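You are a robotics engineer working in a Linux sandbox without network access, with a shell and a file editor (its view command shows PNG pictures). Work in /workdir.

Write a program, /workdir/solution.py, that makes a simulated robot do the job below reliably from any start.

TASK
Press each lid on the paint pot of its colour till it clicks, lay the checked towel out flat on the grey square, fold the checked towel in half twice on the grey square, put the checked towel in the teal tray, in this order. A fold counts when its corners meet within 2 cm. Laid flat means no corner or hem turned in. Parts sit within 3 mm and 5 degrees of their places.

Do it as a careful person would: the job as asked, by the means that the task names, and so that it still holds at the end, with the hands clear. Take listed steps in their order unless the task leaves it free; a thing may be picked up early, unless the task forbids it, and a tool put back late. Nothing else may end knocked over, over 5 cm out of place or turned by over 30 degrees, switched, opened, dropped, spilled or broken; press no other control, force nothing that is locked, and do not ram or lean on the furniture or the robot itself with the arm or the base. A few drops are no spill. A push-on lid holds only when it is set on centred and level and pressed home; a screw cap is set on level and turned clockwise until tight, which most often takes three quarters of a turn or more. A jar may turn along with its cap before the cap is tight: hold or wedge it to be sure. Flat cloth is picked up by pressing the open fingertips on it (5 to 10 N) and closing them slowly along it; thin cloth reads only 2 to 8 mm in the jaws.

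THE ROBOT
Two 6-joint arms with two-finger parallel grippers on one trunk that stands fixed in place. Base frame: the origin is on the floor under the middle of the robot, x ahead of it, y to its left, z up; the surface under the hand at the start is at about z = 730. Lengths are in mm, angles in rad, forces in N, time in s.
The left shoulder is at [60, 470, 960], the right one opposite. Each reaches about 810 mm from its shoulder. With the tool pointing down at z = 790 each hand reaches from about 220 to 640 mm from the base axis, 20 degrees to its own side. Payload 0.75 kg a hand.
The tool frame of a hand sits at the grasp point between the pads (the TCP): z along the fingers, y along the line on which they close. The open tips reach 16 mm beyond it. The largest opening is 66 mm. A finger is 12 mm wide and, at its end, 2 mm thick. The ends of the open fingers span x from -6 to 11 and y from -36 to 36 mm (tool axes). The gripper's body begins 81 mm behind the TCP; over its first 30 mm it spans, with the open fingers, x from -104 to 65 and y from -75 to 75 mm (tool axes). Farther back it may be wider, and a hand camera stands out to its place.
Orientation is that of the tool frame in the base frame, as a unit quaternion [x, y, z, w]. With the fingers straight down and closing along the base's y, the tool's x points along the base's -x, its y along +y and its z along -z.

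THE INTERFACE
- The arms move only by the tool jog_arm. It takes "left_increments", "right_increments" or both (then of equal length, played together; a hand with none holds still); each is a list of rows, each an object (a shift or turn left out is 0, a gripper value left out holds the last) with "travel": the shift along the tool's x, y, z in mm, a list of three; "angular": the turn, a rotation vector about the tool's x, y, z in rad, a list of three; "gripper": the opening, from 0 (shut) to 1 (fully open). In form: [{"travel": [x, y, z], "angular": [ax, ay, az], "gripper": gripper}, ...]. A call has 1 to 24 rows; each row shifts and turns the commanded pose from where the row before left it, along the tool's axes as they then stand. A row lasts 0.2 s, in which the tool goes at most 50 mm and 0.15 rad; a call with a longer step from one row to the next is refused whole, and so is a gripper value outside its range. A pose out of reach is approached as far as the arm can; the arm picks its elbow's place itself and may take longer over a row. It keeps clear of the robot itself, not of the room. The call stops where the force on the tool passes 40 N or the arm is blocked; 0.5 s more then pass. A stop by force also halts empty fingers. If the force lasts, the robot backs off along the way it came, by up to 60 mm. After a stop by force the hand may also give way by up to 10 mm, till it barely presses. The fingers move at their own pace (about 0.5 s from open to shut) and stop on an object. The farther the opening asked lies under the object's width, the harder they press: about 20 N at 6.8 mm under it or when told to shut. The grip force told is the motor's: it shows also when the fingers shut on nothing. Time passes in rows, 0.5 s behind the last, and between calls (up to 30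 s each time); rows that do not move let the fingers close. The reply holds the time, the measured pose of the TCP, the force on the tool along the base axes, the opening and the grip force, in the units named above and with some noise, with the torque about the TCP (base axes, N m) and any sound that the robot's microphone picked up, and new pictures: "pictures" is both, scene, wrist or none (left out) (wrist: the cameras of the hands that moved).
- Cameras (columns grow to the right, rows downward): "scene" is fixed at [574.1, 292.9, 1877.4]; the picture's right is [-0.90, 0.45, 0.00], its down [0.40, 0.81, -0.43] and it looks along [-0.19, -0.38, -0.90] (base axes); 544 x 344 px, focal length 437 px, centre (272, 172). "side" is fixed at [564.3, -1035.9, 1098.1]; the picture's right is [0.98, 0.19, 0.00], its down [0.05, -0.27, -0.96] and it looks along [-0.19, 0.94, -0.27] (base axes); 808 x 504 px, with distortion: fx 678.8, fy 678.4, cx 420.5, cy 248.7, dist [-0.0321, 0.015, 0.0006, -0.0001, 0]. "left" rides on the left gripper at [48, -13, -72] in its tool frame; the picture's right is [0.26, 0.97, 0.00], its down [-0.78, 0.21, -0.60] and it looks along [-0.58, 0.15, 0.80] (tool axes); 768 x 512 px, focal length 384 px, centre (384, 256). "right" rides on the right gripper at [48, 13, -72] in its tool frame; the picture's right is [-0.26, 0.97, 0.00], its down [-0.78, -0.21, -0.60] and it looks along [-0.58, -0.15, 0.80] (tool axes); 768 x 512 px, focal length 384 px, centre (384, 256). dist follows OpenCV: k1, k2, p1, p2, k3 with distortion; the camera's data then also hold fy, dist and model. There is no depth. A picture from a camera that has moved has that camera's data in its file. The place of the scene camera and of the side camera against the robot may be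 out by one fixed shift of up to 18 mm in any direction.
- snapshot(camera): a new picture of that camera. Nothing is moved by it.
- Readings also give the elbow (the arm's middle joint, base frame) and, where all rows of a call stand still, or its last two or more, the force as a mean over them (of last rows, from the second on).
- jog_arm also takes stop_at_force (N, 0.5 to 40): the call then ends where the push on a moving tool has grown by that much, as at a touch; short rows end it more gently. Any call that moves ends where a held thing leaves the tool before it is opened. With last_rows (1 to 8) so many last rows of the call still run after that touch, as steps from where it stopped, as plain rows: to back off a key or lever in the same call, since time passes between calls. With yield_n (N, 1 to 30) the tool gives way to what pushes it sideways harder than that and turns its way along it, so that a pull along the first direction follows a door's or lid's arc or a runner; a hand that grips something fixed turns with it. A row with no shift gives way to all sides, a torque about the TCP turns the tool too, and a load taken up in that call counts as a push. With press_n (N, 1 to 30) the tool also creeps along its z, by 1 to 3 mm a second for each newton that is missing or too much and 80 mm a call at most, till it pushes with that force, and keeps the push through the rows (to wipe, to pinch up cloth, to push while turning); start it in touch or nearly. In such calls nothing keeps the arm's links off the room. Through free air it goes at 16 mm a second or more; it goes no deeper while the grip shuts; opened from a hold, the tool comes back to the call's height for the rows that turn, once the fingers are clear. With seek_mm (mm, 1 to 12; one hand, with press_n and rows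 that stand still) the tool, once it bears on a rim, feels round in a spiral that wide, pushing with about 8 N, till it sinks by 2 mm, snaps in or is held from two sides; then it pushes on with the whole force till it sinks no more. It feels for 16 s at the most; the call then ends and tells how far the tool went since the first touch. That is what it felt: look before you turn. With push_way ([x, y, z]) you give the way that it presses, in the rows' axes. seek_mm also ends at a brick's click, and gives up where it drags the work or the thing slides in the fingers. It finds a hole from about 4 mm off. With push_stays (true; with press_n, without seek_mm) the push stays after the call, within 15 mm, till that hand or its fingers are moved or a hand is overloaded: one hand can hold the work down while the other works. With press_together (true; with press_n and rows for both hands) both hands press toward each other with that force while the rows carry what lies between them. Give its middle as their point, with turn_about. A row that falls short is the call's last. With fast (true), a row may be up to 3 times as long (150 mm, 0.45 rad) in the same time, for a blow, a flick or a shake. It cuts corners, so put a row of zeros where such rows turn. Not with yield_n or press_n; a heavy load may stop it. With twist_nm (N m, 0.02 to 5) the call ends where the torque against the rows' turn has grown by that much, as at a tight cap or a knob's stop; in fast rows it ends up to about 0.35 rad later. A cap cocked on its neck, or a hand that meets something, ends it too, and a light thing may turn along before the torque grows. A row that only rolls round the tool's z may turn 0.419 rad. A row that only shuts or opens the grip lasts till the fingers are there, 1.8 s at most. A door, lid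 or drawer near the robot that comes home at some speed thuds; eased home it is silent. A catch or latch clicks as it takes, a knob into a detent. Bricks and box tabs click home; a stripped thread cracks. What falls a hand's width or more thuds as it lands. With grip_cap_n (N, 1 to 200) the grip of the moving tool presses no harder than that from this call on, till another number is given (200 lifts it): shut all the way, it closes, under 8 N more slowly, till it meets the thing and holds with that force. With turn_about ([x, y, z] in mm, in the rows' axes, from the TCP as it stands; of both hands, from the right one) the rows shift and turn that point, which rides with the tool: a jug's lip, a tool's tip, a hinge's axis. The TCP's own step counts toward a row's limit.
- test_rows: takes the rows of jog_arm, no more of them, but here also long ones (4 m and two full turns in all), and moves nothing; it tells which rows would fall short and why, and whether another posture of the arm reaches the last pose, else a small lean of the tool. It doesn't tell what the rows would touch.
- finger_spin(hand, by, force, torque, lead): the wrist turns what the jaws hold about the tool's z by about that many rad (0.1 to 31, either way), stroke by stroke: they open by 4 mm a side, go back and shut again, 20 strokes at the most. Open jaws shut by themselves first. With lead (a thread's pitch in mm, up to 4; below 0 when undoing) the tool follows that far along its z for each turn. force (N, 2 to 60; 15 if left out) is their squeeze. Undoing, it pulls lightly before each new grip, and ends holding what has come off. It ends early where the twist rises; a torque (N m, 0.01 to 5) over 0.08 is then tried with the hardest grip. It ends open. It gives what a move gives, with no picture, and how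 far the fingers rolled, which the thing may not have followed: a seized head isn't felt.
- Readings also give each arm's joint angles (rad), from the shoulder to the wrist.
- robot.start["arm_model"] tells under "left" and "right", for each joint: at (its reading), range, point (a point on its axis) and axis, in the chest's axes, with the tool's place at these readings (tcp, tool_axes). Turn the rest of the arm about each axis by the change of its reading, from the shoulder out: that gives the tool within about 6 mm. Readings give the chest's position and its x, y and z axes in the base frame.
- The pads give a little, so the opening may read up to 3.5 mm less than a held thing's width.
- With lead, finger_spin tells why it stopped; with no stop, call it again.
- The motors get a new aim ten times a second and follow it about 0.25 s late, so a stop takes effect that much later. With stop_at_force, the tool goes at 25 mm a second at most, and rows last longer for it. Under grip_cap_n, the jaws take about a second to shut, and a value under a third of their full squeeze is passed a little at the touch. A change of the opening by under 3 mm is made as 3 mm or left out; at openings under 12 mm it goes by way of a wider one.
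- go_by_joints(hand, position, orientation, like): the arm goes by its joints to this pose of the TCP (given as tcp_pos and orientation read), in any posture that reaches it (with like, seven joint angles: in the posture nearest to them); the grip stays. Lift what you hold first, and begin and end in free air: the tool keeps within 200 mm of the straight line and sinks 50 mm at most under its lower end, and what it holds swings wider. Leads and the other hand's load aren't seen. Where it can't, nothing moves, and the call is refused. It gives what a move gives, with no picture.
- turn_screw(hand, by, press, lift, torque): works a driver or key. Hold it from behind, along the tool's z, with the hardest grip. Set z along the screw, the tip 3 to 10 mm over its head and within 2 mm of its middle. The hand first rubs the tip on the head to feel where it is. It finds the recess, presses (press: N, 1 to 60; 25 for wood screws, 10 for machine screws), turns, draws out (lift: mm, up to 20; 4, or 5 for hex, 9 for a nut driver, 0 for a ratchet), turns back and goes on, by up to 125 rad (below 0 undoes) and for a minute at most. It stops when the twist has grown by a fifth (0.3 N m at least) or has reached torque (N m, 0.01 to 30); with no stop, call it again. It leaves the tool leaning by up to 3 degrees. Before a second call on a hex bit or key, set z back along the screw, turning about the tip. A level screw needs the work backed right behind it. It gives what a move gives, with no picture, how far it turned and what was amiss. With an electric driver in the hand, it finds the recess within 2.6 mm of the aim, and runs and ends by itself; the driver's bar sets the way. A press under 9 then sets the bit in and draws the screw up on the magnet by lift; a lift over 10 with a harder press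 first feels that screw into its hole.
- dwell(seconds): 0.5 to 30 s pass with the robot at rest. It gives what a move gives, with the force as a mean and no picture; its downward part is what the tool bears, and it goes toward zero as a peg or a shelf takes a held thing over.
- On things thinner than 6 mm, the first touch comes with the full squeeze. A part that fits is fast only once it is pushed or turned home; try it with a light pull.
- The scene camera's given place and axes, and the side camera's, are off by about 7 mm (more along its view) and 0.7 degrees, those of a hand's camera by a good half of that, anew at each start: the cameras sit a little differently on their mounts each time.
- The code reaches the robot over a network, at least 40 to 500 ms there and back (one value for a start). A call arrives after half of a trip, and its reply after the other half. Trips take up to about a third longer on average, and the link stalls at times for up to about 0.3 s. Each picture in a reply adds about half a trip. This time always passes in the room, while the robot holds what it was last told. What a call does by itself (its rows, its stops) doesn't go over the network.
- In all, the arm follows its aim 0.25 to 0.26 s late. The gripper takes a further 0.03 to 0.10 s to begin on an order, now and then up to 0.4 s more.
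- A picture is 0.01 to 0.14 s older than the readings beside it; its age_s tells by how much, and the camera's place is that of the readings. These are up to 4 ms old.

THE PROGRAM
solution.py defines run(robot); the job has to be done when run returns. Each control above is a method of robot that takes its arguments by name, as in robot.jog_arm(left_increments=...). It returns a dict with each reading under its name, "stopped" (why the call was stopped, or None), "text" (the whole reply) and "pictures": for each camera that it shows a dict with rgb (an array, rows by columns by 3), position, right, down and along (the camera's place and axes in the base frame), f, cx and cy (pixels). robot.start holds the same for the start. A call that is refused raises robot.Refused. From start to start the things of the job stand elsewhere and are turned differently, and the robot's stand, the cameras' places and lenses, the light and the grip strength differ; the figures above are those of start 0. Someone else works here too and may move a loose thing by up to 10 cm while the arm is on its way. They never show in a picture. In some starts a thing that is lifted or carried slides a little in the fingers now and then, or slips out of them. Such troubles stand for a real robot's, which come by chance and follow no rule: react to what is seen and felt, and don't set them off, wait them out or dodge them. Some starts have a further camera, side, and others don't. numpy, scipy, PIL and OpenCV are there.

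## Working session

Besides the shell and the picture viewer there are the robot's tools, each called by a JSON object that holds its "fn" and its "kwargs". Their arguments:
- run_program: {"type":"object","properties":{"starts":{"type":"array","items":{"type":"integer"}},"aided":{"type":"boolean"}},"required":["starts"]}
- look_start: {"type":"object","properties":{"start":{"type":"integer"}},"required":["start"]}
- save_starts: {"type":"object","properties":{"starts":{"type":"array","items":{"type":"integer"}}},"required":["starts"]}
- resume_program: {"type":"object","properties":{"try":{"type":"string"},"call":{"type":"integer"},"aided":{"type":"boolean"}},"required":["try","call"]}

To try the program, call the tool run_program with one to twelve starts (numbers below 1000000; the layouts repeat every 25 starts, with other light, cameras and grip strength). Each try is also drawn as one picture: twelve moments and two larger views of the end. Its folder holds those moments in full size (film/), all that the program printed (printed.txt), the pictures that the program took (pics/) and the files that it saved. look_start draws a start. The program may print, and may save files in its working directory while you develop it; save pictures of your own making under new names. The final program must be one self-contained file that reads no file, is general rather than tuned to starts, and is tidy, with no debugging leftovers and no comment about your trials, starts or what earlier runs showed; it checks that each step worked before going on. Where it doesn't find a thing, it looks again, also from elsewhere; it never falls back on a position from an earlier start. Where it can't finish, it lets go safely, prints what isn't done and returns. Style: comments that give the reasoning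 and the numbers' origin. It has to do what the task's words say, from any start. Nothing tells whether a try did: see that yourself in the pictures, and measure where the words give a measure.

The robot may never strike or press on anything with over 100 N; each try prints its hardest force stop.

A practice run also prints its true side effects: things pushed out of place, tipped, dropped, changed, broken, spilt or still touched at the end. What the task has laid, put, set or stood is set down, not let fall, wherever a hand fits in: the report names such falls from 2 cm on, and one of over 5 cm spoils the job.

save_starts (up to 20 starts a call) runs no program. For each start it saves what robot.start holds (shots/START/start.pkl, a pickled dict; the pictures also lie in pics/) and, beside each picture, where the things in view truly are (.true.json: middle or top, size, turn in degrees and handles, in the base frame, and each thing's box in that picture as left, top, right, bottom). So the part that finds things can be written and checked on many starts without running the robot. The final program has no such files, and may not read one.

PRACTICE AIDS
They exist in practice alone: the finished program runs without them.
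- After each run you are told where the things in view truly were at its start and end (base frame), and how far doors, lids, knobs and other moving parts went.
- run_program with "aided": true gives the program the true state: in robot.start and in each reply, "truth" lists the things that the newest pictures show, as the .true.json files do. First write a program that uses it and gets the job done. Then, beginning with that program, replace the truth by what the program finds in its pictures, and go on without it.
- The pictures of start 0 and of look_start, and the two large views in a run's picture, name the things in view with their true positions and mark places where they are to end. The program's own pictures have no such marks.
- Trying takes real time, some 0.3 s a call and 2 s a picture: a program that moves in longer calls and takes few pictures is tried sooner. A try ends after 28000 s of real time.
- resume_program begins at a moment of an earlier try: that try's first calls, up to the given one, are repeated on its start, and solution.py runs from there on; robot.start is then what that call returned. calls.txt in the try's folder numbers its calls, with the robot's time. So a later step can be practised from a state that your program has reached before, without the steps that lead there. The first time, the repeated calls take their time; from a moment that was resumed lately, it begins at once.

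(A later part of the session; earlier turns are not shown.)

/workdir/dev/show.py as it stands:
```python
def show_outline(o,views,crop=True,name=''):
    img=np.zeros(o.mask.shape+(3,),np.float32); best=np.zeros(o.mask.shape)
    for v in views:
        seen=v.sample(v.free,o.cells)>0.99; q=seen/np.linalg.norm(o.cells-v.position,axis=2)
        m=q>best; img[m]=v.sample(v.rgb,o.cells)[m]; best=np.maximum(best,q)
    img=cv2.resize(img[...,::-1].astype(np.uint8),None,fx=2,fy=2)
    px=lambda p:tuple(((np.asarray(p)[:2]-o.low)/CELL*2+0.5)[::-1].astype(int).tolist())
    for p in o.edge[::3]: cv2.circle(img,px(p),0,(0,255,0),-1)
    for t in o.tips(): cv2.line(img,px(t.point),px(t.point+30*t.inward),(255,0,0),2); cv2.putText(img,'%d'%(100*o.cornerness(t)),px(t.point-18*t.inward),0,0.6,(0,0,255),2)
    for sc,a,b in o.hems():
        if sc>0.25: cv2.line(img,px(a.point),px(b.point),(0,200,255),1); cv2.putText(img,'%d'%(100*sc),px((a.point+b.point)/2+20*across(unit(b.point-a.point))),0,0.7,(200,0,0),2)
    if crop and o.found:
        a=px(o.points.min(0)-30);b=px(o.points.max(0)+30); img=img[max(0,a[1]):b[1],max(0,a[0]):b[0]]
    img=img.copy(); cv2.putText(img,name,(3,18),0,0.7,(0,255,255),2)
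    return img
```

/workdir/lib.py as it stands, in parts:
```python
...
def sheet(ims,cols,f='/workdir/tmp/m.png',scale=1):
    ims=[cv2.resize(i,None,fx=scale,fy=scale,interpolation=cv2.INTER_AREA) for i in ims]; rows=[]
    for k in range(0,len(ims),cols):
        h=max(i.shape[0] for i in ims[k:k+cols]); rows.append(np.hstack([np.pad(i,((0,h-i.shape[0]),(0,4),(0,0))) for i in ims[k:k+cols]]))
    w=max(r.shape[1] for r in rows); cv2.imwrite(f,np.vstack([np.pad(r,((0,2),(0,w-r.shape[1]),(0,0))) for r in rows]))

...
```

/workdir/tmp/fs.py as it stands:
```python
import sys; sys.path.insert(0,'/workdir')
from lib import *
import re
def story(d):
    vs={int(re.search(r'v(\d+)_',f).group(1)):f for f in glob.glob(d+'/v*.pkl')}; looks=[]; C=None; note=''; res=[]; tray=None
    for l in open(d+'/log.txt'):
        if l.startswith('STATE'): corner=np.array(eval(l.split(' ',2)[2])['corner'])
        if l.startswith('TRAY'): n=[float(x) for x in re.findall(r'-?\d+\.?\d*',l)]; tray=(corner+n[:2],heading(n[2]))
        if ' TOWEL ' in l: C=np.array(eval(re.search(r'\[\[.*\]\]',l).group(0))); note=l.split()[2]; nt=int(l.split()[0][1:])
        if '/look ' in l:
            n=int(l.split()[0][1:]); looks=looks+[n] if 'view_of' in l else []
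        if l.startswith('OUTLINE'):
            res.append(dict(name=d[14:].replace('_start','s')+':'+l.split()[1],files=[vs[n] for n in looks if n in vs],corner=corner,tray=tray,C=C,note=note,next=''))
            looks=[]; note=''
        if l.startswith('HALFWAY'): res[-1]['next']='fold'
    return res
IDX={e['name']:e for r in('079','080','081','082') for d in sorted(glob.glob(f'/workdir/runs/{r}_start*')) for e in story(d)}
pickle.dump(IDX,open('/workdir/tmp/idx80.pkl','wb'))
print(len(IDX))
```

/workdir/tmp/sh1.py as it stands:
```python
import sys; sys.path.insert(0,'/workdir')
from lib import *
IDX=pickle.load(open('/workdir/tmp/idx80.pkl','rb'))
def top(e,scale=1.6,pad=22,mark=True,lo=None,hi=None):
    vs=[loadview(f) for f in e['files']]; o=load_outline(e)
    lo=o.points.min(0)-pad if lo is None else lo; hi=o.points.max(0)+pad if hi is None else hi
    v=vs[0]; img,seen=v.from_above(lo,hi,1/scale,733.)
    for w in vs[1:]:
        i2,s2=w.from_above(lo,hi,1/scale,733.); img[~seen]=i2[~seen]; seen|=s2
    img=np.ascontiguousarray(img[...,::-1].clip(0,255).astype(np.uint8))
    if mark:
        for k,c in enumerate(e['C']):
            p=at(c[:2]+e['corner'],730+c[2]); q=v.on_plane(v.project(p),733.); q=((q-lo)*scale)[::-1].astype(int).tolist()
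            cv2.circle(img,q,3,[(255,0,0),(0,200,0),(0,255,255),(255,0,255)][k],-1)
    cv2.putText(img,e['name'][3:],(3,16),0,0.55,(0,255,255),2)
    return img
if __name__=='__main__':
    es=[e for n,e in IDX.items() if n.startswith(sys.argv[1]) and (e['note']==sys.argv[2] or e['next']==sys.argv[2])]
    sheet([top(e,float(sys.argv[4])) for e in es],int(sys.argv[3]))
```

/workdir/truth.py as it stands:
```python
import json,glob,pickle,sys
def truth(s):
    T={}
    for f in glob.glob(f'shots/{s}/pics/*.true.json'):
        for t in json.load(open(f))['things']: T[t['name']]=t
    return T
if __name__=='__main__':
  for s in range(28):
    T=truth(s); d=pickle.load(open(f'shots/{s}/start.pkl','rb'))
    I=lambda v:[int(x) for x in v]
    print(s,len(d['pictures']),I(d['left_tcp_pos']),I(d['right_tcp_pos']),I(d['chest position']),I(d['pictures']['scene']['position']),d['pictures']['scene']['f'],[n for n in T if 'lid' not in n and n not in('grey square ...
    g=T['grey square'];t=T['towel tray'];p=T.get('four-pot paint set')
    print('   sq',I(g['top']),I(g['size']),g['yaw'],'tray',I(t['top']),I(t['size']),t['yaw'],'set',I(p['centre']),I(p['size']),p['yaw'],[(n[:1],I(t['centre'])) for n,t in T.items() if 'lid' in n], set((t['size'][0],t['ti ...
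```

```bash
cd /workdir && sed -i "s/('079','080','081','082')/('079','080','081','082','083')/" tmp/fs.py && python3 tmp/fs.py && python3 tmp/sh1.py 083 step3 6 1.2 && grep -H "LAG\|NEAT\|TOWEL step[23]" runs/083*/log.txt | sed 's/runs.083_start//; s/.log.txt//; s/edges.*//' | cut -c1-150
```

```text
1397
150:#401 TOWEL step2 [[174, 37, 22], [176, 19, 3], [184, 20, 3], [192, 25, 2]] 0.26 754.0 
150:LAG [11.2  5.6] False 0
150:#414 TOWEL step2 [[174, 22, 18], [178, 13, 3], [185, 15, 3], [193, 19, 2]] 0.26 754.0 
150:LAG [6.5 8.8] False 1
150:#425 TOWEL step2 [[176, 17, 19], [180, 8, 4], [187, 9, 3], [196, 12, 2]] 0.26 754.0 
150:LAG [4.  8.4] False 2
150:#658 TOWEL step3 [[249, 385, 27], [212, 353, 23], [272, -15, 15], [176, 45, 1]] 0.43 766.0 
151:#346 TOWEL step2 [[180, 28, 1], [178, 31, 9], [182, 26, 14], [183, 33, 15]] 0.27 749.0 
151:LAG [ 6.6 -1.9] False 0
151:NEAT [ 6.6 -1.9] even 0.98
151:#375 TOWEL step3 [[449, -233, 5], [448, -233, 11], [449, -242, 7], [460, -238, 24]] 0.23 771.0 
151:LAG [-2.6 12.5] True 1
151:NEAT [-2.6 12.5] even 0.64
151:#671 TOWEL step3 [[118, 32, 2], [373, 100, 16], [280, 470, 1], [22, 390, 2]] 0.95 746.0 
152:#312 TOWEL step2 [[166, 26, 1], [181, 30, 1], [180, 19, 7], [182, 50, 15]] 0.26 764.0 
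152:LAG [30.6 -4.8] False 0
152:#325 TOWEL step2 [[171, 20, 1], [184, 25, 1], [182, 14, 3], [183, 33, 15]] 0.25 758.0 
152:LAG [16.8 -2.7] False 1
152:#336 TOWEL step2 [[175, 15, 1], [188, 19, 1], [186, 8, 4], [187, 25, 13]] 0.27 757.0 
152:LAG [15.4 -3.4] False 2
152:#347 TOWEL step2 [[176, 13, 1], [190, 17, 1], [188, 6, 4], [188, 22, 15]] 0.25 756.0 
152:LAG [13.5 -3.9] False 3
152:NEAT [13.5 -3.9] even 0.81
152:#377 TOWEL step3 [[425, -177, 8], [438, -175, 5], [444, -182, 10], [443, -166, 20]] 0.25 765.0 
152:LAG [11.4 -4.8] True 1
152:NEAT [11.4 -4.8] even 0.71
152:#699 TOWEL step2 [[184, 49, 9], [177, 46, 1], [184, 225, 16], [175, 72, 15]] 0.31 770.0 
152:#728 TOWEL step3 [[45, 538, 12], [121, 477, 1], [73, 166, 1], [75, 160, 1]] 0.43 775.0 
153:#568 TOWEL step2 [[168, 25, 1], [174, 29, 1], [160, 6, 10], [151, 20, 13]] 0.26 768.0 
153:LAG [13.8 18.6] False 0
153:#579 TOWEL step2 [[174, 14, 1], [182, 16, 2], [168, -4, 2], [158, 5, 21]] 0.25 767.0 
153:LAG [-2.4 15.9] False 1
153:#588 TOWEL step2 [[144, 35, 1], [152, 37, 1], [138, 18, 2], [129, 29, 23]] 0.26 767.0 
153:LAG [ 6.4 15.3] False 2
153:#601 TOWEL step2 [[150, 26, 1], [158, 28, 1], [146, 8, 2], [139, 16, 20]] 0.25 764.0 
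153:LAG [ 3.5 12.5] False 3
153:#661 TOWEL step3 [[102, 115, 1], [102, 319, 1], [107, 449, 2], [50, 211, 1]] 0.37 768.0 
155:#601 TOWEL step2 [[167, 35, 17], [153, 36, 4], [176, 28, 5], [177, 30, 1]] 0.26 750.0 
155:LAG [5.3 3.1] False 0
155:NEAT [5.3 3.1] even 0.99
155:#632 TOWEL step3 [[453, -252, 22], [441, -241, 10], [463, -257, 9], [466, -249, 5]] 0.26 756.0 
155:LAG [1.2 2.1] True 1
155:NEAT [1.2 2.1] even 0.96
155:#639 TOWEL step3 [[453, -252, 22], [441, -241, 10], [463, -257, 9], [466, -249, 5]] 0.26 756.0 
158:#376 TOWEL step2 [[183, 29, 16], [181, 18, 1], [184, 22, 2], [175, 18, 1]] 0.26 749.0 
158:LAG [ 8.5 -0.8] False 0
158:NEAT [ 8.5 -0.8] even 0.93
158:#411 TOWEL step3 [[443, -256, 17], [448, -260, 6], [456, -253, 8], [446, -249, 5]] 0.26 755.0 
158:LAG [2.8 2.8] True 1
158:NEAT [2.8 2.8] even 0.99
158:#418 TOWEL step3 [[443, -256, 17], [448, -260, 6], [456, -253, 8], [446, -249, 5]] 0.26 755.0 
164:#421 TOWEL step2 [[175, 38, 2], [177, 40, 3], [172, 35, 6], [172, 43, 13]] 0.26 747.0 
164:LAG [6.1 2.9] False 0
164:NEAT [6.1 2.9] even 0.98
164:#456 TOWEL step3 [[418, -212, 9], [426, -216, 10], [423, -218, 12], [428, -211, 17]] 0.26 764.0 
164:LAG [ 5.2 -3.9] True 1
164:NEAT [ 5.2 -3.9] even 0.75
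164:#463 TOWEL step3 [[418, -212, 9], [426, -216, 10], [423, -218, 12], [428, -211, 17]] 0.26 764.0 
167:#421 TOWEL step2 [[180, 31, 2], [179, 38, 1], [169, 60, 19], [171, 27, 1]] 0.26 768.0 
167:LAG [31.1  8.6] False 0
167:#432 TOWEL step2 [[184, 19, 2], [184, 26, 1], [173, 36, 29], [183, 12, 4]] 0.26 759.0 
167:LAG [10.   9.5] False 1
167:#443 TOWEL step2 [[188, 13, 2], [187, 20, 1], [178, 27, 27], [189, 3, 3]] 0.27 757.0 
167:LAG [9.8 9.1] False 2
167:#454 TOWEL step2 [[188, 12, 3], [188, 18, 1], [184, 21, 26], [193, -2, 1]] 0.27 756.0 
167:LAG [5.5 9.1] False 3
167:#463 TOWEL step2 [[158, 37, 2], [158, 43, 1], [153, 46, 25], [162, 22, 2]] 0.27 755.0 
167:LAG [13.1  9. ] False 4
167:NEAT [13.1  9. ] even 0.94
167:#665 TOWEL step3 [[244, -16, 12], [67, 145, 10], [272, 453, 16], [116, 288, 1]] 0.54 753.0 
168:#410 TOWEL step2 [[174, 34, 9], [181, 51, 6], [175, 27, 1], [177, 29, 1]] 0.27 753.0 
168:LAG [21.8 -1.8] False 0
168:#421 TOWEL step2 [[175, 29, 6], [181, 34, 13], [179, 19, 1], [181, 20, 2]] 0.26 751.0 
168:LAG [11.4  2.4] False 1
168:#432 TOWEL step2 [[177, 21, 6], [184, 27, 12], [181, 14, 1], [184, 15, 2]] 0.26 750.0 
168:LAG [8.4 3.3] False 2
168:NEAT [8.4 3.3] even 0.98
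168:#461 TOWEL step3 [[430, -268, 8], [441, -256, 16], [433, -258, 5], [442, -258, 5]] 0.25 768.0 
168:LAG [13.2 -1.9] True 1
168:#477 TOWEL step3 [[432, -266, 5], [443, -261, 13], [433, -259, 5], [444, -260, 5]] 0.25 760.0 
168:LAG [ 4.9 -0.9] True 2
168:NEAT [ 4.9 -0.9] even 0.93
168:#485 TOWEL step3 [[432, -266, 5], [443, -261, 13], [433, -259, 5], [444, -260, 5]] 0.25 760.0 
170:#418 TOWEL step2 [[176, 66, 23], [179, 61, 2], [175, 60, 2], [176, 61, 1]] 0.27 753.0 
170:LAG [2.7 2.5] False 0
170:NEAT [2.7 2.5] even 0.99
170:#453 TOWEL step3 [[426, -184, 19], [422, -196, 6], [422, -203, 5], [404, -196, 5]] 0.24 765.0 
170:LAG [ 10.2 -10.3] True 1
170:#466 TOWEL step3 [[425, -193, 10], [426, -202, 5], [423, -203, 5], [406, -196, 5]] 0.25 763.0 
170:LAG [ 10.3 -14.9] True 2
170:#479 TOWEL step3 [[426, -192, 9], [426, -202, 5], [423, -203, 5], [406, -196, 5]] 0.25 763.0 
170:LAG [ 10.3 -15. ] True 3
170:NEAT [ 10.3 -15. ] even 0.61
170:#749 TOWEL step3 [[170, 94, 1], [216, 73, 1], [265, 433, 7], [9, 402, 24]] 0.72 756.0 
173:#400 TOWEL step2 [[172, 30, 1], [174, 33, 2], [170, 28, 14], [169, 38, 17]] 0.26 747.0 
173:LAG [7.8 0.8] False 0
173:NEAT [7.8 0.8] even 0.97
173:#435 TOWEL step3 [[401, -193, 6], [391, -189, 9], [391, -193, 28], [395, -182, 32]] 0.22 776.0 
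173:#742 TOWEL step3 [[401, -193, 6], [391, -189, 9], [391, -193, 28], [395, -182, 32]] 0.22 776.0 
174:#672 TOWEL step3 [[115, 479, 1], [369, 408, 16], [260, 37, 9], [10, 121, 16]] 0.96 746.0 
```

View /workdir/tmp/m.png

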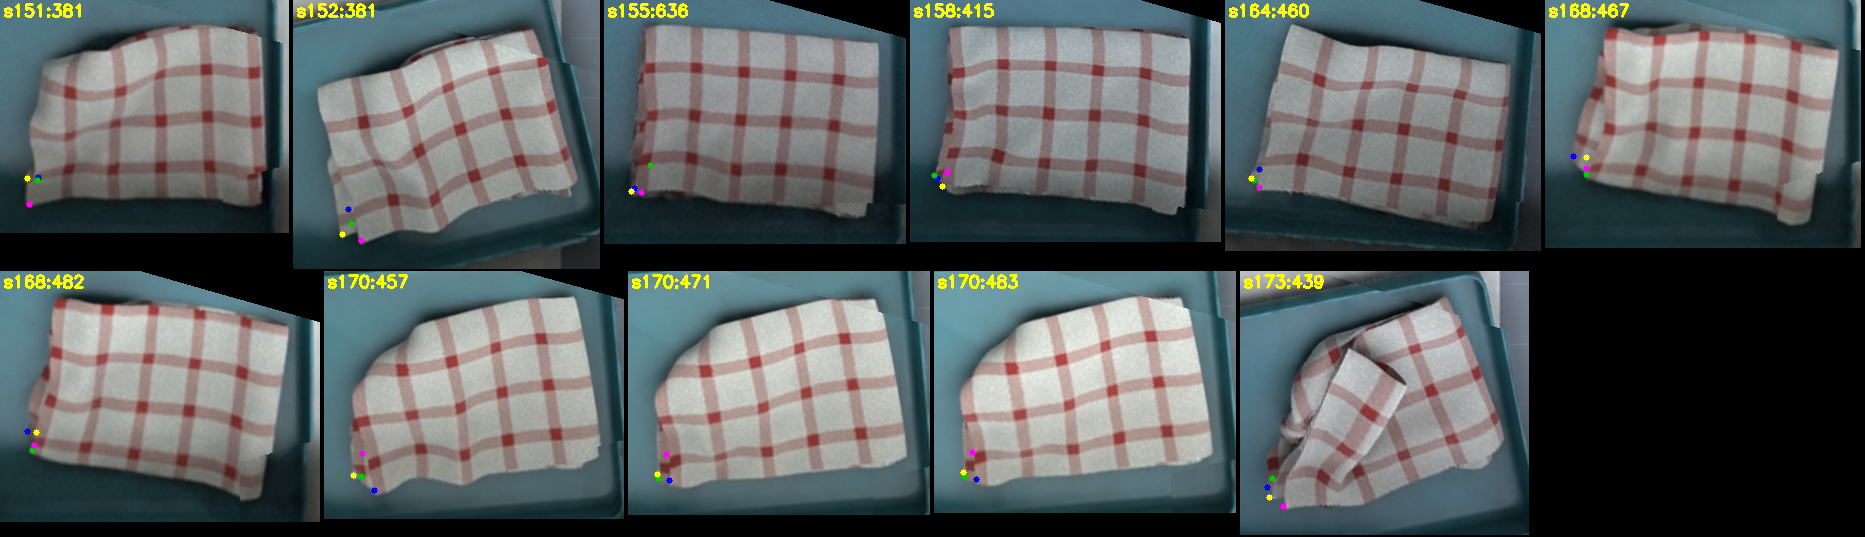

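```bash
cd /workdir && for d in runs/083*; do echo $d $(grep -o "t=[0-9]*/[0-9]*" $d/log.txt | tail -1); done; ls -la --time-style=full-iso runs/083_start150/log.txt runs/083_start174/film.png; sed -n '/#400 TOWEL step2/,/#460 /p' runs/083_start173/log.txt | cut -c1-170
```

```text
runs/083_start150 t=1251/5080
runs/083_start151 t=1236/5049
runs/083_start152 t=1224/5009
runs/083_start153 t=1246/4368
runs/083_start155 t=1130/4817
runs/083_start158 t=884/3485
runs/083_start164 t=1002/4012
runs/083_start167 t=1264/5188
runs/083_start168 t=947/3746
runs/083_start170 t=1319/5729
runs/083_start173 t=1216/3898
runs/083_start174 t=1226/5227
-rw-r--r-- 1 agent agent   88792 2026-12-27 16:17:33.824936317 +0000 runs/083_start150/log.txt
-rw-r--r-- 1 agent agent 1479947 1970-01-01 00:00:00.000000000 +0000 runs/083_start174/film.png
#400 TOWEL step2 [[172, 30, 1], [174, 33, 2], [170, 28, 14], [169, 38, 17]] 0.26 747.0 edges [ 3.7 13.6 10.5 18.1]
PAIRS step2 [3, 10, 18, 13, 13, 16]
#401 outline/view_of/travel l t=683/2851 [ 318.9  193.1 1098.6] roll -0.3 lean 0 F [ 1  0 -2] w 65.9 0.0 
#402 outline/view_of/look l t=684/2853 [ 318.7  193.2 1099.5] roll -0.2 lean 0 F [ 0  0 -2] w 65.9 0.1 
#403 outline/view_of/travel l t=686/2855 [ 212.7   92.8 1095.4] roll 0.5 lean 1 F [ 2 -5  3] w 65.9 0.1 
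#404 outline/view_of/look l t=686/2857 [ 212.1   93.3 1094.9] roll 0.4 lean 0 F [ 2 -5  2] w 65.9 0.0 
OUTLINE 404 28320 [([175, 33], 2), ([183, 227], 6), ([37, 36], 9), ([47, 227], 9)]
SHAPE [137.5 197.5] off [0.3 1.6 2.6 3.2] dent 4.0 wave 1.4 area 1.04 [36.5 26.5] [187.7 230.5]
LAG [7.8 0.8] False 0
SHAPE [137.5 197.5] off [0.3 1.6 2.6 3.2] dent 4.0 wave 1.4 area 1.04 [36.5 26.5] [187.7 230.5]
NEAT [7.8 0.8] even 0.97
#405 touch/hover/travel l t=691/2863 [394.3 190.7 781. ] roll 0.0 lean 0 F [ 0 -1  2] w 65.9 0.2 
#406 put_away/slide/touch l t=693/2866 [394.4 192.1 748.8] roll -0.3 lean 0 F [ 1 -1  1] w 65.9 0.0 
#407 put_away/slide/touch l t=694/2869 [394.6 193.2 738.6] roll 0.2 lean 0 F [ 1 -1  2] w 65.9 0.0 
#408 slide/touch/press l t=695/2874 [395.1 193.  733.6] roll 0.4 lean 1 F [-4  3 12] w 65.9 0.1 
#409 put_away/slide/press l t=699/2905 [334.3  41.1 733.5] roll -0.4 lean 0 F [-1  6  9] w 65.9 0.0 
#410 put_away/slide/withdraw l t=700/2913 [328.1  38.1 797.4] roll -1.2 lean 1 F [ 0  0 -3] w 65.9 0.1 
#411 put_away/park/travel l t=705/2920 [351.  582.1 993.1] roll -1.8 lean 2 F [-4 -1 -1] w 65.9 0.0 
TRAY [ 336. -134.] 100.0
#412 touch/hover/travel r t=708/2925 [368.2 -42.  769.8] roll 5.9 lean 6 F [-1  0  1] w 58.1 0.1 
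#413 put_away/pinch_edge/touch r t=709/2927 [371.4 -40.6 747.2] roll 6.9 lean 7 F [0 1 2] w 58.1 0.1 
#414 put_away/pinch_edge/touch r t=710/2930 [370.4 -42.5 735.5] roll 7.2 lean 7 F [-1 -1  2] w 58.1 0.2 
#415 pinch_edge/touch/press r t=712/2937 [370.3 -42.3 734.4] roll 7.2 lean 7 F [-6 -6 16] w 58.6 2.4 
#416 put_away/pinch_edge/press r t=715/2955 [375.7 -14.5 733.5] roll 8.2 lean 8 F [-3 -5 10] w 10.0 4.7 
#417 put_away/pinch_edge/press r t=716/2969 [375.6 -12.7 733.8] roll 8.2 lean 8 F [-3 -4  9] w 4.9 17.7 
#418 put_away/pinch_edge/caught r t=718/2975 [372.6 -15.2 740.7] roll 6.2 lean 6 F [ 0  0 -2] w 4.6 16.5 
PINCH right [ 88.9 -78.6] twist -90 4.6 16.5
#419 TOWEL pinched3 [[107, -82, 14], [107, -82, 21], [102, -82, 45], [100, -80, 44]] 0.24 775.0 edges [ 7.  24.5  3.  30.9]
#420 put_away/carry/shift r t=719/2985 [371.9 -14.5 790.4] roll -0.1 lean 0 F [ 1  1 -1] w 4.6 16.3 
#421 put_away/carry/shift r t=720/2994 [416.2 -29.2 855.6] roll 0.3 lean 0 F [-5 -6 -1] w 4.6 16.3 
#422 put_away/carry/shift r t=723/3010 [569.9   2.2 854.4] roll 18.0 lean 34 F [-6 -4  0] w 4.6 16.4 
#423 put_away/carry/shift r t=726/3024 [637.9 -71.4 800.6] roll 13.9 lean 35 F [-7 -5  0] w 4.6 15.3 
#424 put_away/carry/shift r t=728/3035 [ 665.7 -110.7  753.1] roll 13.2 lean 40 F [1 1 2] w 4.6 16.3 
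#425 put_away/let_go/grip r t=729/3040 [ 666.1 -112.4  751.2] roll 13.2 lean 40 F [0 0 2] w 43.5 0.1 
#426 put_away/let_go/withdraw r t=731/3047 [ 667.9 -113.2  825.9] roll 13.1 lean 40 F [ 3  1 -2] w 43.5 0.1 
#427 TOWEL released [[401, -193, 9], [397, -187, 11], [386, -198, 36], [392, -181, 48]] 0.21 778.0 edges [ 7.5 29.4 21.7 41.8]
#428 touch/hover/travel r t=734/3052 [665.3 -99.3 779. ] roll -6.1 lean 48 F [-5 -5  2] w 0.0 25.9 
#429 put_away/unhook/touch r t=735/3057 [ 666.7 -101.3  757.1] roll -5.8 lean 48 F [-4 -2  2] w 0.0 25.8 
#430 put_away/unhook/touch r t=736/3064 [ 667.8 -101.1  747.5] roll -5.9 lean 49 F [-6 -5  6] w 0.0 25.5 
#431 unhook/touch/press r t=738/3070 [ 669.3 -100.3  746.6] roll -5.9 lean 49 F [-7 -5  9] w 0.0 25.9 
#432 put_away/unhook/press r t=740/3083 [ 673.3 -116.6  748.4] roll -4.5 lean 50 F [6 7 8] w 56.2 1.3 
#433 put_away/unhook/withdraw r t=741/3090 [ 670.6 -125.8  805.2] roll -5.9 lean 48 F [ 4  2 -3] w 55.9 0.0 
#434 find_tray/park/travel r t=744/3094 [ 353.9 -267.9  981.5] roll -0.2 lean 1 F [2 3 1] w 65.9 0.0 
TRAY [ 339. -134.] 100.0
#435 TOWEL step3 [[401, -193, 6], [391, -189, 9], [391, -193, 28], [395, -182, 32]] 0.22 776.0 edges [11.2 19.4 12.4 28.9]
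PAIRS step3 [11, 12, 28, 19, 24, 24]
#436 outline/view_of/travel r t=746/3098 [ 453.8 -143.1 1053.1] roll 10.9 lean 19 F [-4 -4 -3] w 65.9 0.0 
#437 outline/view_of/look r t=747/3099 [ 454.3 -142.6 1053.7] roll 11.0 lean 19 F [-4 -4 -3] w 65.9 0.0 
#438 outline/view_of/travel r t=748/3102 [ 375.1  -43.  1073.1] roll 10.8 lean 15 F [-4 -5 -4] w 65.9 0.0 
#439 outline/view_of/look r t=749/3104 [ 374.7  -41.7 1073.5] roll 10.9 lean 15 F [-4 -6 -4] w 65.9 0.0 
OUTLINE 439 23094 [([407, -188], 10), ([367, 0], 10), ([246, -46], 9)]
SHAPE [137.5 197.5] off [-55.4   1.7  20.4   7.8] dent 31.6 wave 24.6 area 0.85 [ 245.9 -194. ] [420.5   2.4]
HEMS 0.21 0 pulls 0 lays 0
#440 TOWEL step0 [[401, -193, 6], [391, -189, 9], [391, -193, 28], [395, -182, 32]] 0.22 776.0 edges [11.2 19.4 12.4 28.9]
#441 find/park/travel r t=751/3108 [ 353.7 -266.6  981.4] roll 0.5 lean 1 F [2 2 0] w 65.9 0.0 
#442 outline/view_of/travel l t=753/3111 [ 364.2  293.4 1094.1] roll 1.0 lean 1 F [-3  3 -3] w 65.9 0.0 
#443 outline/view_of/look l t=754/3113 [ 364.2  291.4 1095. ] roll 1.2 lean 1 F [-3  3 -3] w 65.9 0.1 
OUTLINE 443 0 []
#444 outline/view_of/travel l t=757/3117 [ 326.4   85.8 1085.1] roll 0.9 lean 4 F [-4  5 -3] w 65.9 0.0 
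#445 outline/view_of/look l t=758/3119 [ 326.4   84.8 1085.2] roll 0.9 lean 4 F [-2  6 -3] w 65.9 0.1 
#446 outline/view_of/travel l t=760/3122 [ 551.1  143.4 1034.5] roll 8.9 lean 24 F [-5  4 -2] w 65.9 0.1 
#447 outline/view_of/look l t=760/3124 [ 552.1  143.  1034.9] roll 9.0 lean 25 F [-6  4 -2] w 65.9 0.1 
OUTLINE 447 23240 [([361, -2], 1), ([408, -205], 8), ([244, -50], 9)]
HEMS 0.21 0 pulls 0 lays 0
#448 draw_out/park/travel l t=764/3129 [ 355.7  581.  1002.1] roll -1.6 lean 2 F [3 1 1] w 65.9 0.0 
#449 TOWEL step0 [[401, -193, 6], [391, -189, 9], [391, -193, 28], [395, -182, 32]] 0.22 776.0 edges [11.2 19.4 12.4 28.9]
#450 outline/view_of/travel l t=766/3133 [ 371.   297.3 1090.4] roll 1.0 lean 1 F [-3  2 -2] w 65.9 0.0 
#451 outline/view_of/look l t=767/3135 [ 370.8  296.6 1090.9] roll 1.1 lean 1 F [-3  2 -2] w 65.9 0.0 
OUTLINE 451 0 []
#452 outline/view_of/travel l t=769/3138 [ 321.6   83.5 1090.1] roll 0.8 lean 5 F [-2  5 -4] w 65.9 0.0 
#453 outline/view_of/look l t=770/3141 [ 321.6   83.1 1090.2] roll 0.8 lean 5 F [-3  3 -3] w 65.9 0.1 
#454 outline/view_of/travel l t=772/3144 [ 552.2  139.8 1034. ] roll 9.0 lean 24 F [-5  2  0] w 65.9 0.1 
#455 outline/view_of/look l t=773/3146 [ 553.4  139.1 1034.4] roll 9.1 lean 25 F [-1  1  0] w 65.9 0.1 
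OUTLINE 455 23292 [([361, -1], 1), ([409, -206], 8), ([244, -50], 9)]
HEMS 0.21 0 pulls 0 lays 0
#456 draw_out/park/travel l t=776/3151 [351.6 581.2 997.2] roll -1.7 lean 2 F [4 1 1] w 65.9 0.1 
#457 TOWEL step0 [[401, -193, 6], [391, -189, 9], [391, -193, 28], [395, -182, 32]] 0.22 776.0 edges [11.2 19.4 12.4 28.9]
#458 outline/view_of/travel l t=778/3155 [ 372.3  297.6 1095.3] roll 1.1 lean 1 F [-3  2 -3] w 65.9 0.0 
#459 outline/view_of/look l t=779/3157 [ 372.2  297.2 1095.4] roll 1.1 lean 1 F [-3  2 -2] w 65.9 0.2 
OUTLINE 459 0 []
#460 outline/view_of/travel l t=782/3160 [ 322.8   82.7 1088.2] roll 0.9 lean 5 F [-3  5 -3] w 65.9 0.0 
```

```bash
cd /workdir && cat > tmp/d3.py <<'EOF'
import sys; sys.path.insert(0,'/workdir')
from lib import *
ims=[]
for r,ns in(('150',(427,452,477,502,512,532)),('151',(381,402,423,445,470,496)),('170',(483,502,522,548,573,599)),('167',(467,502,529,584,609,609))):
    for n in ns:
        i=cv2.imread(f'runs/083_start{r}/o{n}.png'); i=cv2.resize(i,None,fx=.5,fy=.5,interpolation=cv2.INTER_AREA); cv2.putText(i,f'{r}:{n}',(2,14),0,.5,(0,255,255),1); ims.append(i)
sheet(ims,6)
EOF
python3 tmp/d3.py; grep -n "TOWEL" runs/083_start150/log.txt | sed -n '/#425/,$p' | cut -c1-120 | head -14;  sed -n '/OUTLINE 136/,/#160 /p' runs/083_start150/log.txt | cut -c1-170; sed -n '/OUTLINE 502/,/#514 /p' runs/083_start150/log.txt | cut -c1-170
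```

```text
588:#425 TOWEL step2 [[176, 17, 19], [180, 8, 4], [187, 9, 3], [196, 12, 2]] 0.26 754.0 edges [17.9  7.1  9.5 26.7]
614:#442 TOWEL drawn [[131, 441, 1], [118, 409, 1], [116, 399, 6], [116, 403, 2]] 0.19 778.0 edges [34.5 11.4  5.7 40.9]
623:#449 TOWEL step0 [[131, 441, 1], [118, 409, 1], [116, 399, 6], [116, 403, 2]] 0.2 780.0 edges [34.5 11.4  5.7 40.9]
646:#467 TOWEL drawn [[45, 471, 1], [56, 476, 22], [85, 476, 17], [77, 486, 1]] 0.14 796.0 edges [24.2 29.4 20.5 35.3]
655:#474 TOWEL step0 [[39, 466, 1], [45, 469, 20], [73, 476, 13], [73, 476, 1]] 0.16 787.0 edges [20.1 29.7 12.  35.4]
678:#492 TOWEL drawn [[146, 568, 1], [149, 540, 1], [91, 408, 1], [80, 416, 1]] 0.21 781.0 edges [ 28.2 144.2  13.6 165.
687:#499 TOWEL step0 [[165, 568, 2], [155, 537, 1], [91, 408, 1], [80, 416, 1]] 0.22 778.0 edges [ 32.6 144.   13.6 174.
696:#505 TOWEL step0 [[165, 568, 2], [155, 537, 1], [91, 408, 1], [80, 416, 1]] 0.22 778.0 edges [ 32.6 144.   13.6 174.
704:#510 TOWEL step0 [[165, 568, 2], [155, 537, 1], [91, 408, 1], [80, 416, 1]] 0.22 778.0 edges [ 32.6 144.   13.6 174.
726:#527 TOWEL drawn [[158, 516, 11], [153, 480, 5], [156, 390, 11], [127, 442, 1]] 0.2 793.0 edges [36.8 90.2 60.4 80.9
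729:#530 TOWEL step0 [[164, 502, 7], [149, 482, 1], [155, 394, 12], [127, 442, 1]] 0.21 788.0 edges [25.7 88.9 56.6 70.7
751:#547 TOWEL drawn [[142, 148, 1], [83, 231, 1], [47, 486, 42], [107, 446, 1]] 0.41 772.0 edges [101.8 260.8  83.  300
792:#572 TOWEL step0 [[287, -5, 1], [201, 67, 2], [237, 406, 37], [163, 344, 17]] 0.5 767.0 edges [112.2 342.7  98.6 370
817:#592 TOWEL drawn [[92, 246, 1], [99, 283, 1], [163, 486, 22], [102, 537, 47]] 0.29 777.0 edges [ 37.7 213.9  83.3 29
OUTLINE 136 1377 []
HEMS 0.01 0 pulls 0 lays 0
#137 draw_out/park/travel l t=282/882 [ 395.5 -271.3 1060.8] roll -5.1 lean 94 F [-3  0  2] w 65.9 0.0  left hand out of reach, approached as far as the arm can: row 1 (r
#138 draw_out/park/travel l t=283/884 [ 416.5 -264.  1020.5] roll -7.6 lean 91 F [ 3  0 -3] w 65.9 0.0 
#139 TOWEL step0 [[103, 588, 1], [57, 538, 1], [81, 227, 1], [108, 373, 1]] 0.31 774.0 edges [ 67.9 311.9 148.5 215.1]
#140 outline/view_of/travel l t=286/891 [ 398.4 -217.3 1025.6] roll -14.3 lean 80 F [ 7 -5 -3] w 65.9 0.0  left hand out of reach, approached as far as the arm can: row 4
#141 outline/view_of/travel l t=287/893 [ 400.5 -213.5 1022.9] roll -14.6 lean 79 F [ 5 -5 -2] w 65.9 0.2  left hand out of reach, approached as far as the arm can: row 1
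#142 outline/view_of/look l t=288/896 [ 400.6 -213.3 1023. ] roll -14.5 lean 79 F [ 5 -5 -2] w 65.9 0.1 
OUTLINE 142 0 []
#143 outline/view_of/travel l t=291/901 [ 212.2    7.1 1076.1] roll -2.7 lean 16 F [ 3 -7  3] w 65.9 0.2 
#144 outline/view_of/look l t=292/904 [ 211.8    7.3 1075.8] roll -2.5 lean 16 F [ 3 -7  3] w 65.9 0.1 
OUTLINE 144 1392 [([303, -468], 9), ([266, -434], 8), ([254, -457], 8)]
HEMS 0.01 0 pulls 0 lays 0
#145 draw_out/park/travel l t=295/911 [249.6 434.8 999.1] roll -1.4 lean 1 F [3 0 1] w 65.9 0.1 
#146 outline/view_of/travel r t=299/916 [ 450.6 -518.1  891.4] roll -0.5 lean 1 F [-4  1 -1] w 65.9 0.0 
#147 outline/view_of/look r t=300/920 [ 451.3 -518.6  891.2] roll -0.5 lean 1 F [-5  0  0] w 65.9 0.1 
OUTLINE 147 0 []
#148 TOWEL step0 [[103, 588, 1], [57, 538, 1], [81, 227, 1], [108, 373, 1]] 0.31 774.0 edges [ 67.9 311.9 148.5 215.1]
#149 find/park/travel r t=303/927 [ 253.7 -414.   980.8] roll -0.8 lean 1 F [4 1 1] w 65.9 0.0 
#150 outline/view_of/travel l t=306/931 [ 268.4  149.9 1097.4] roll 0.9 lean 1 F [ 0  2 -2] w 65.9 0.1 
#151 outline/view_of/look l t=307/935 [ 268.5  149.6 1097.4] roll 0.8 lean 1 F [1 2 0] w 65.9 0.0 
#152 outline/view_of/travel l t=309/939 [ 120.7  210.2 1095.6] roll 0.0 lean 0 F [ 2 -4  1] w 65.9 0.1 
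#153 outline/view_of/look l t=310/942 [ 119.3  210.4 1095.4] roll 0.0 lean 0 F [ 1 -3  2] w 65.9 0.1 
OUTLINE 153 30384 [([33, 225], 8), ([79, 227], 10), ([142, 365], 11), ([149, 571], 9), ([107, 573], 11), ([57, 533], 9), ([42, 465], 11)]
HEMS 0.28 0 pulls 0 lays 0
#154 outline/view_of/travel l t=314/949 [219.8 147.4 893.8] roll 0.5 lean 1 F [ 3 -3  0] w 65.9 0.0 
#155 outline/view_of/look l t=315/952 [219.2 147.6 893.5] roll 0.5 lean 1 F [ 3 -4  0] w 65.9 0.0 
OUTLINE 155 34744 [([23, 227], 9), ([78, 228], 10), ([144, 371], 10), ([159, 572], 8), ([77, 572], 10)]
TIP [ 23.7 227.8] Tip 51  shift [0. 0.]
#156 touch/hover/travel l t=317/957 [235.  178.4 776.6] roll -0.1 lean 21 F [1 0 2] w 49.2 0.1 
#157 take/pinch/touch l t=319/965 [232.1 178.1 744.3] roll -0.0 lean 21 F [1 0 3] w 49.2 0.1 
#158 take/pinch/touch l t=320/975 [232.2 179.2 734.2] roll 0.3 lean 21 F [-3  2  4] w 49.2 0.0 
#159 pinch/touch/press l t=322/986 [233.8 176.6 733.4] roll -0.2 lean 22 F [-3  4 11] w 48.6 0.1 
#160 take/pinch/press l t=325/1011 [238.3 174.3 733.7] roll -1.1 lean 22 F [0 0 9] w 2.5 13.1 
OUTLINE 502 24700 [([186, 457], 6), ([121, 352], 10), ([142, 359], 10), ([186, 549], 11), ([163, 573], 11), ([74, 573], 9), ([20, 495], 10)]
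HEMS 0.23 0 pulls 0 lays 0
#503 outline/view_of/travel l t=955/3711 [358.3 371.  894. ] roll 0.4 lean 0 F [1 0 2] w 65.5 0.0 
#504 outline/view_of/look l t=956/3713 [358.3 371.4 893.4] roll 0.4 lean 0 F [0 0 2] w 65.5 0.0 
OUTLINE 504 23888 [([166, 572], 10), ([47, 572], 9)]
#505 TOWEL step0 [[165, 568, 2], [155, 537, 1], [91, 408, 1], [80, 416, 1]] 0.22 778.0 edges [ 32.6 144.   13.6 174.2]
#506 outline/view_of/travel l t=960/3717 [ 265.   150.  1095.8] roll 0.6 lean 1 F [-1  1 -2] w 65.5 0.0 
#507 outline/view_of/look l t=961/3719 [ 265.  150. 1096.] roll 0.7 lean 1 F [-1  1 -1] w 65.5 0.2 
OUTLINE 507 24473 [([185, 456], 6), ([125, 352], 10), ([143, 359], 10), ([186, 549], 10), ([147, 574], 11), ([74, 573], 9), ([20, 496], 10)]
HEMS 0.23 0 pulls 0 lays 0
#508 outline/view_of/travel l t=965/3723 [358.9 367.2 892. ] roll 0.5 lean 1 F [0 1 2] w 65.5 0.1 
#509 outline/view_of/look l t=966/3725 [359.  367.6 891.1] roll 0.5 lean 1 F [ 0 -1  2] w 65.5 0.0 
OUTLINE 509 23928 [([166, 572], 10), ([48, 571], 9)]
#510 TOWEL step0 [[165, 568, 2], [155, 537, 1], [91, 408, 1], [80, 416, 1]] 0.22 778.0 edges [ 32.6 144.   13.6 174.2]
#511 outline/view_of/travel l t=971/3732 [ 269.5  148.9 1097.3] roll 0.5 lean 1 F [ 0  0 -1] w 65.5 0.2 
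#512 outline/view_of/look l t=971/3734 [ 269.   148.6 1097.4] roll 0.5 lean 1 F [0 0 0] w 65.5 0.1 
OUTLINE 512 24720 [([143, 359], 10), ([186, 548], 11), ([167, 572], 11), ([73, 573], 9), ([20, 496], 10)]
HEMS 0.23 0 pulls 0 lays 0
#513 outline/view_of/travel l t=975/3738 [258.2 483.6 893.8] roll -0.7 lean 1 F [3 0 0] w 65.5 0.1 
#514 outline/view_of/look l t=976/3740 [257.8 484.3 893.7] roll -0.8 lean 1 F [ 2 -1 -1] w 65.5 0.0 
```

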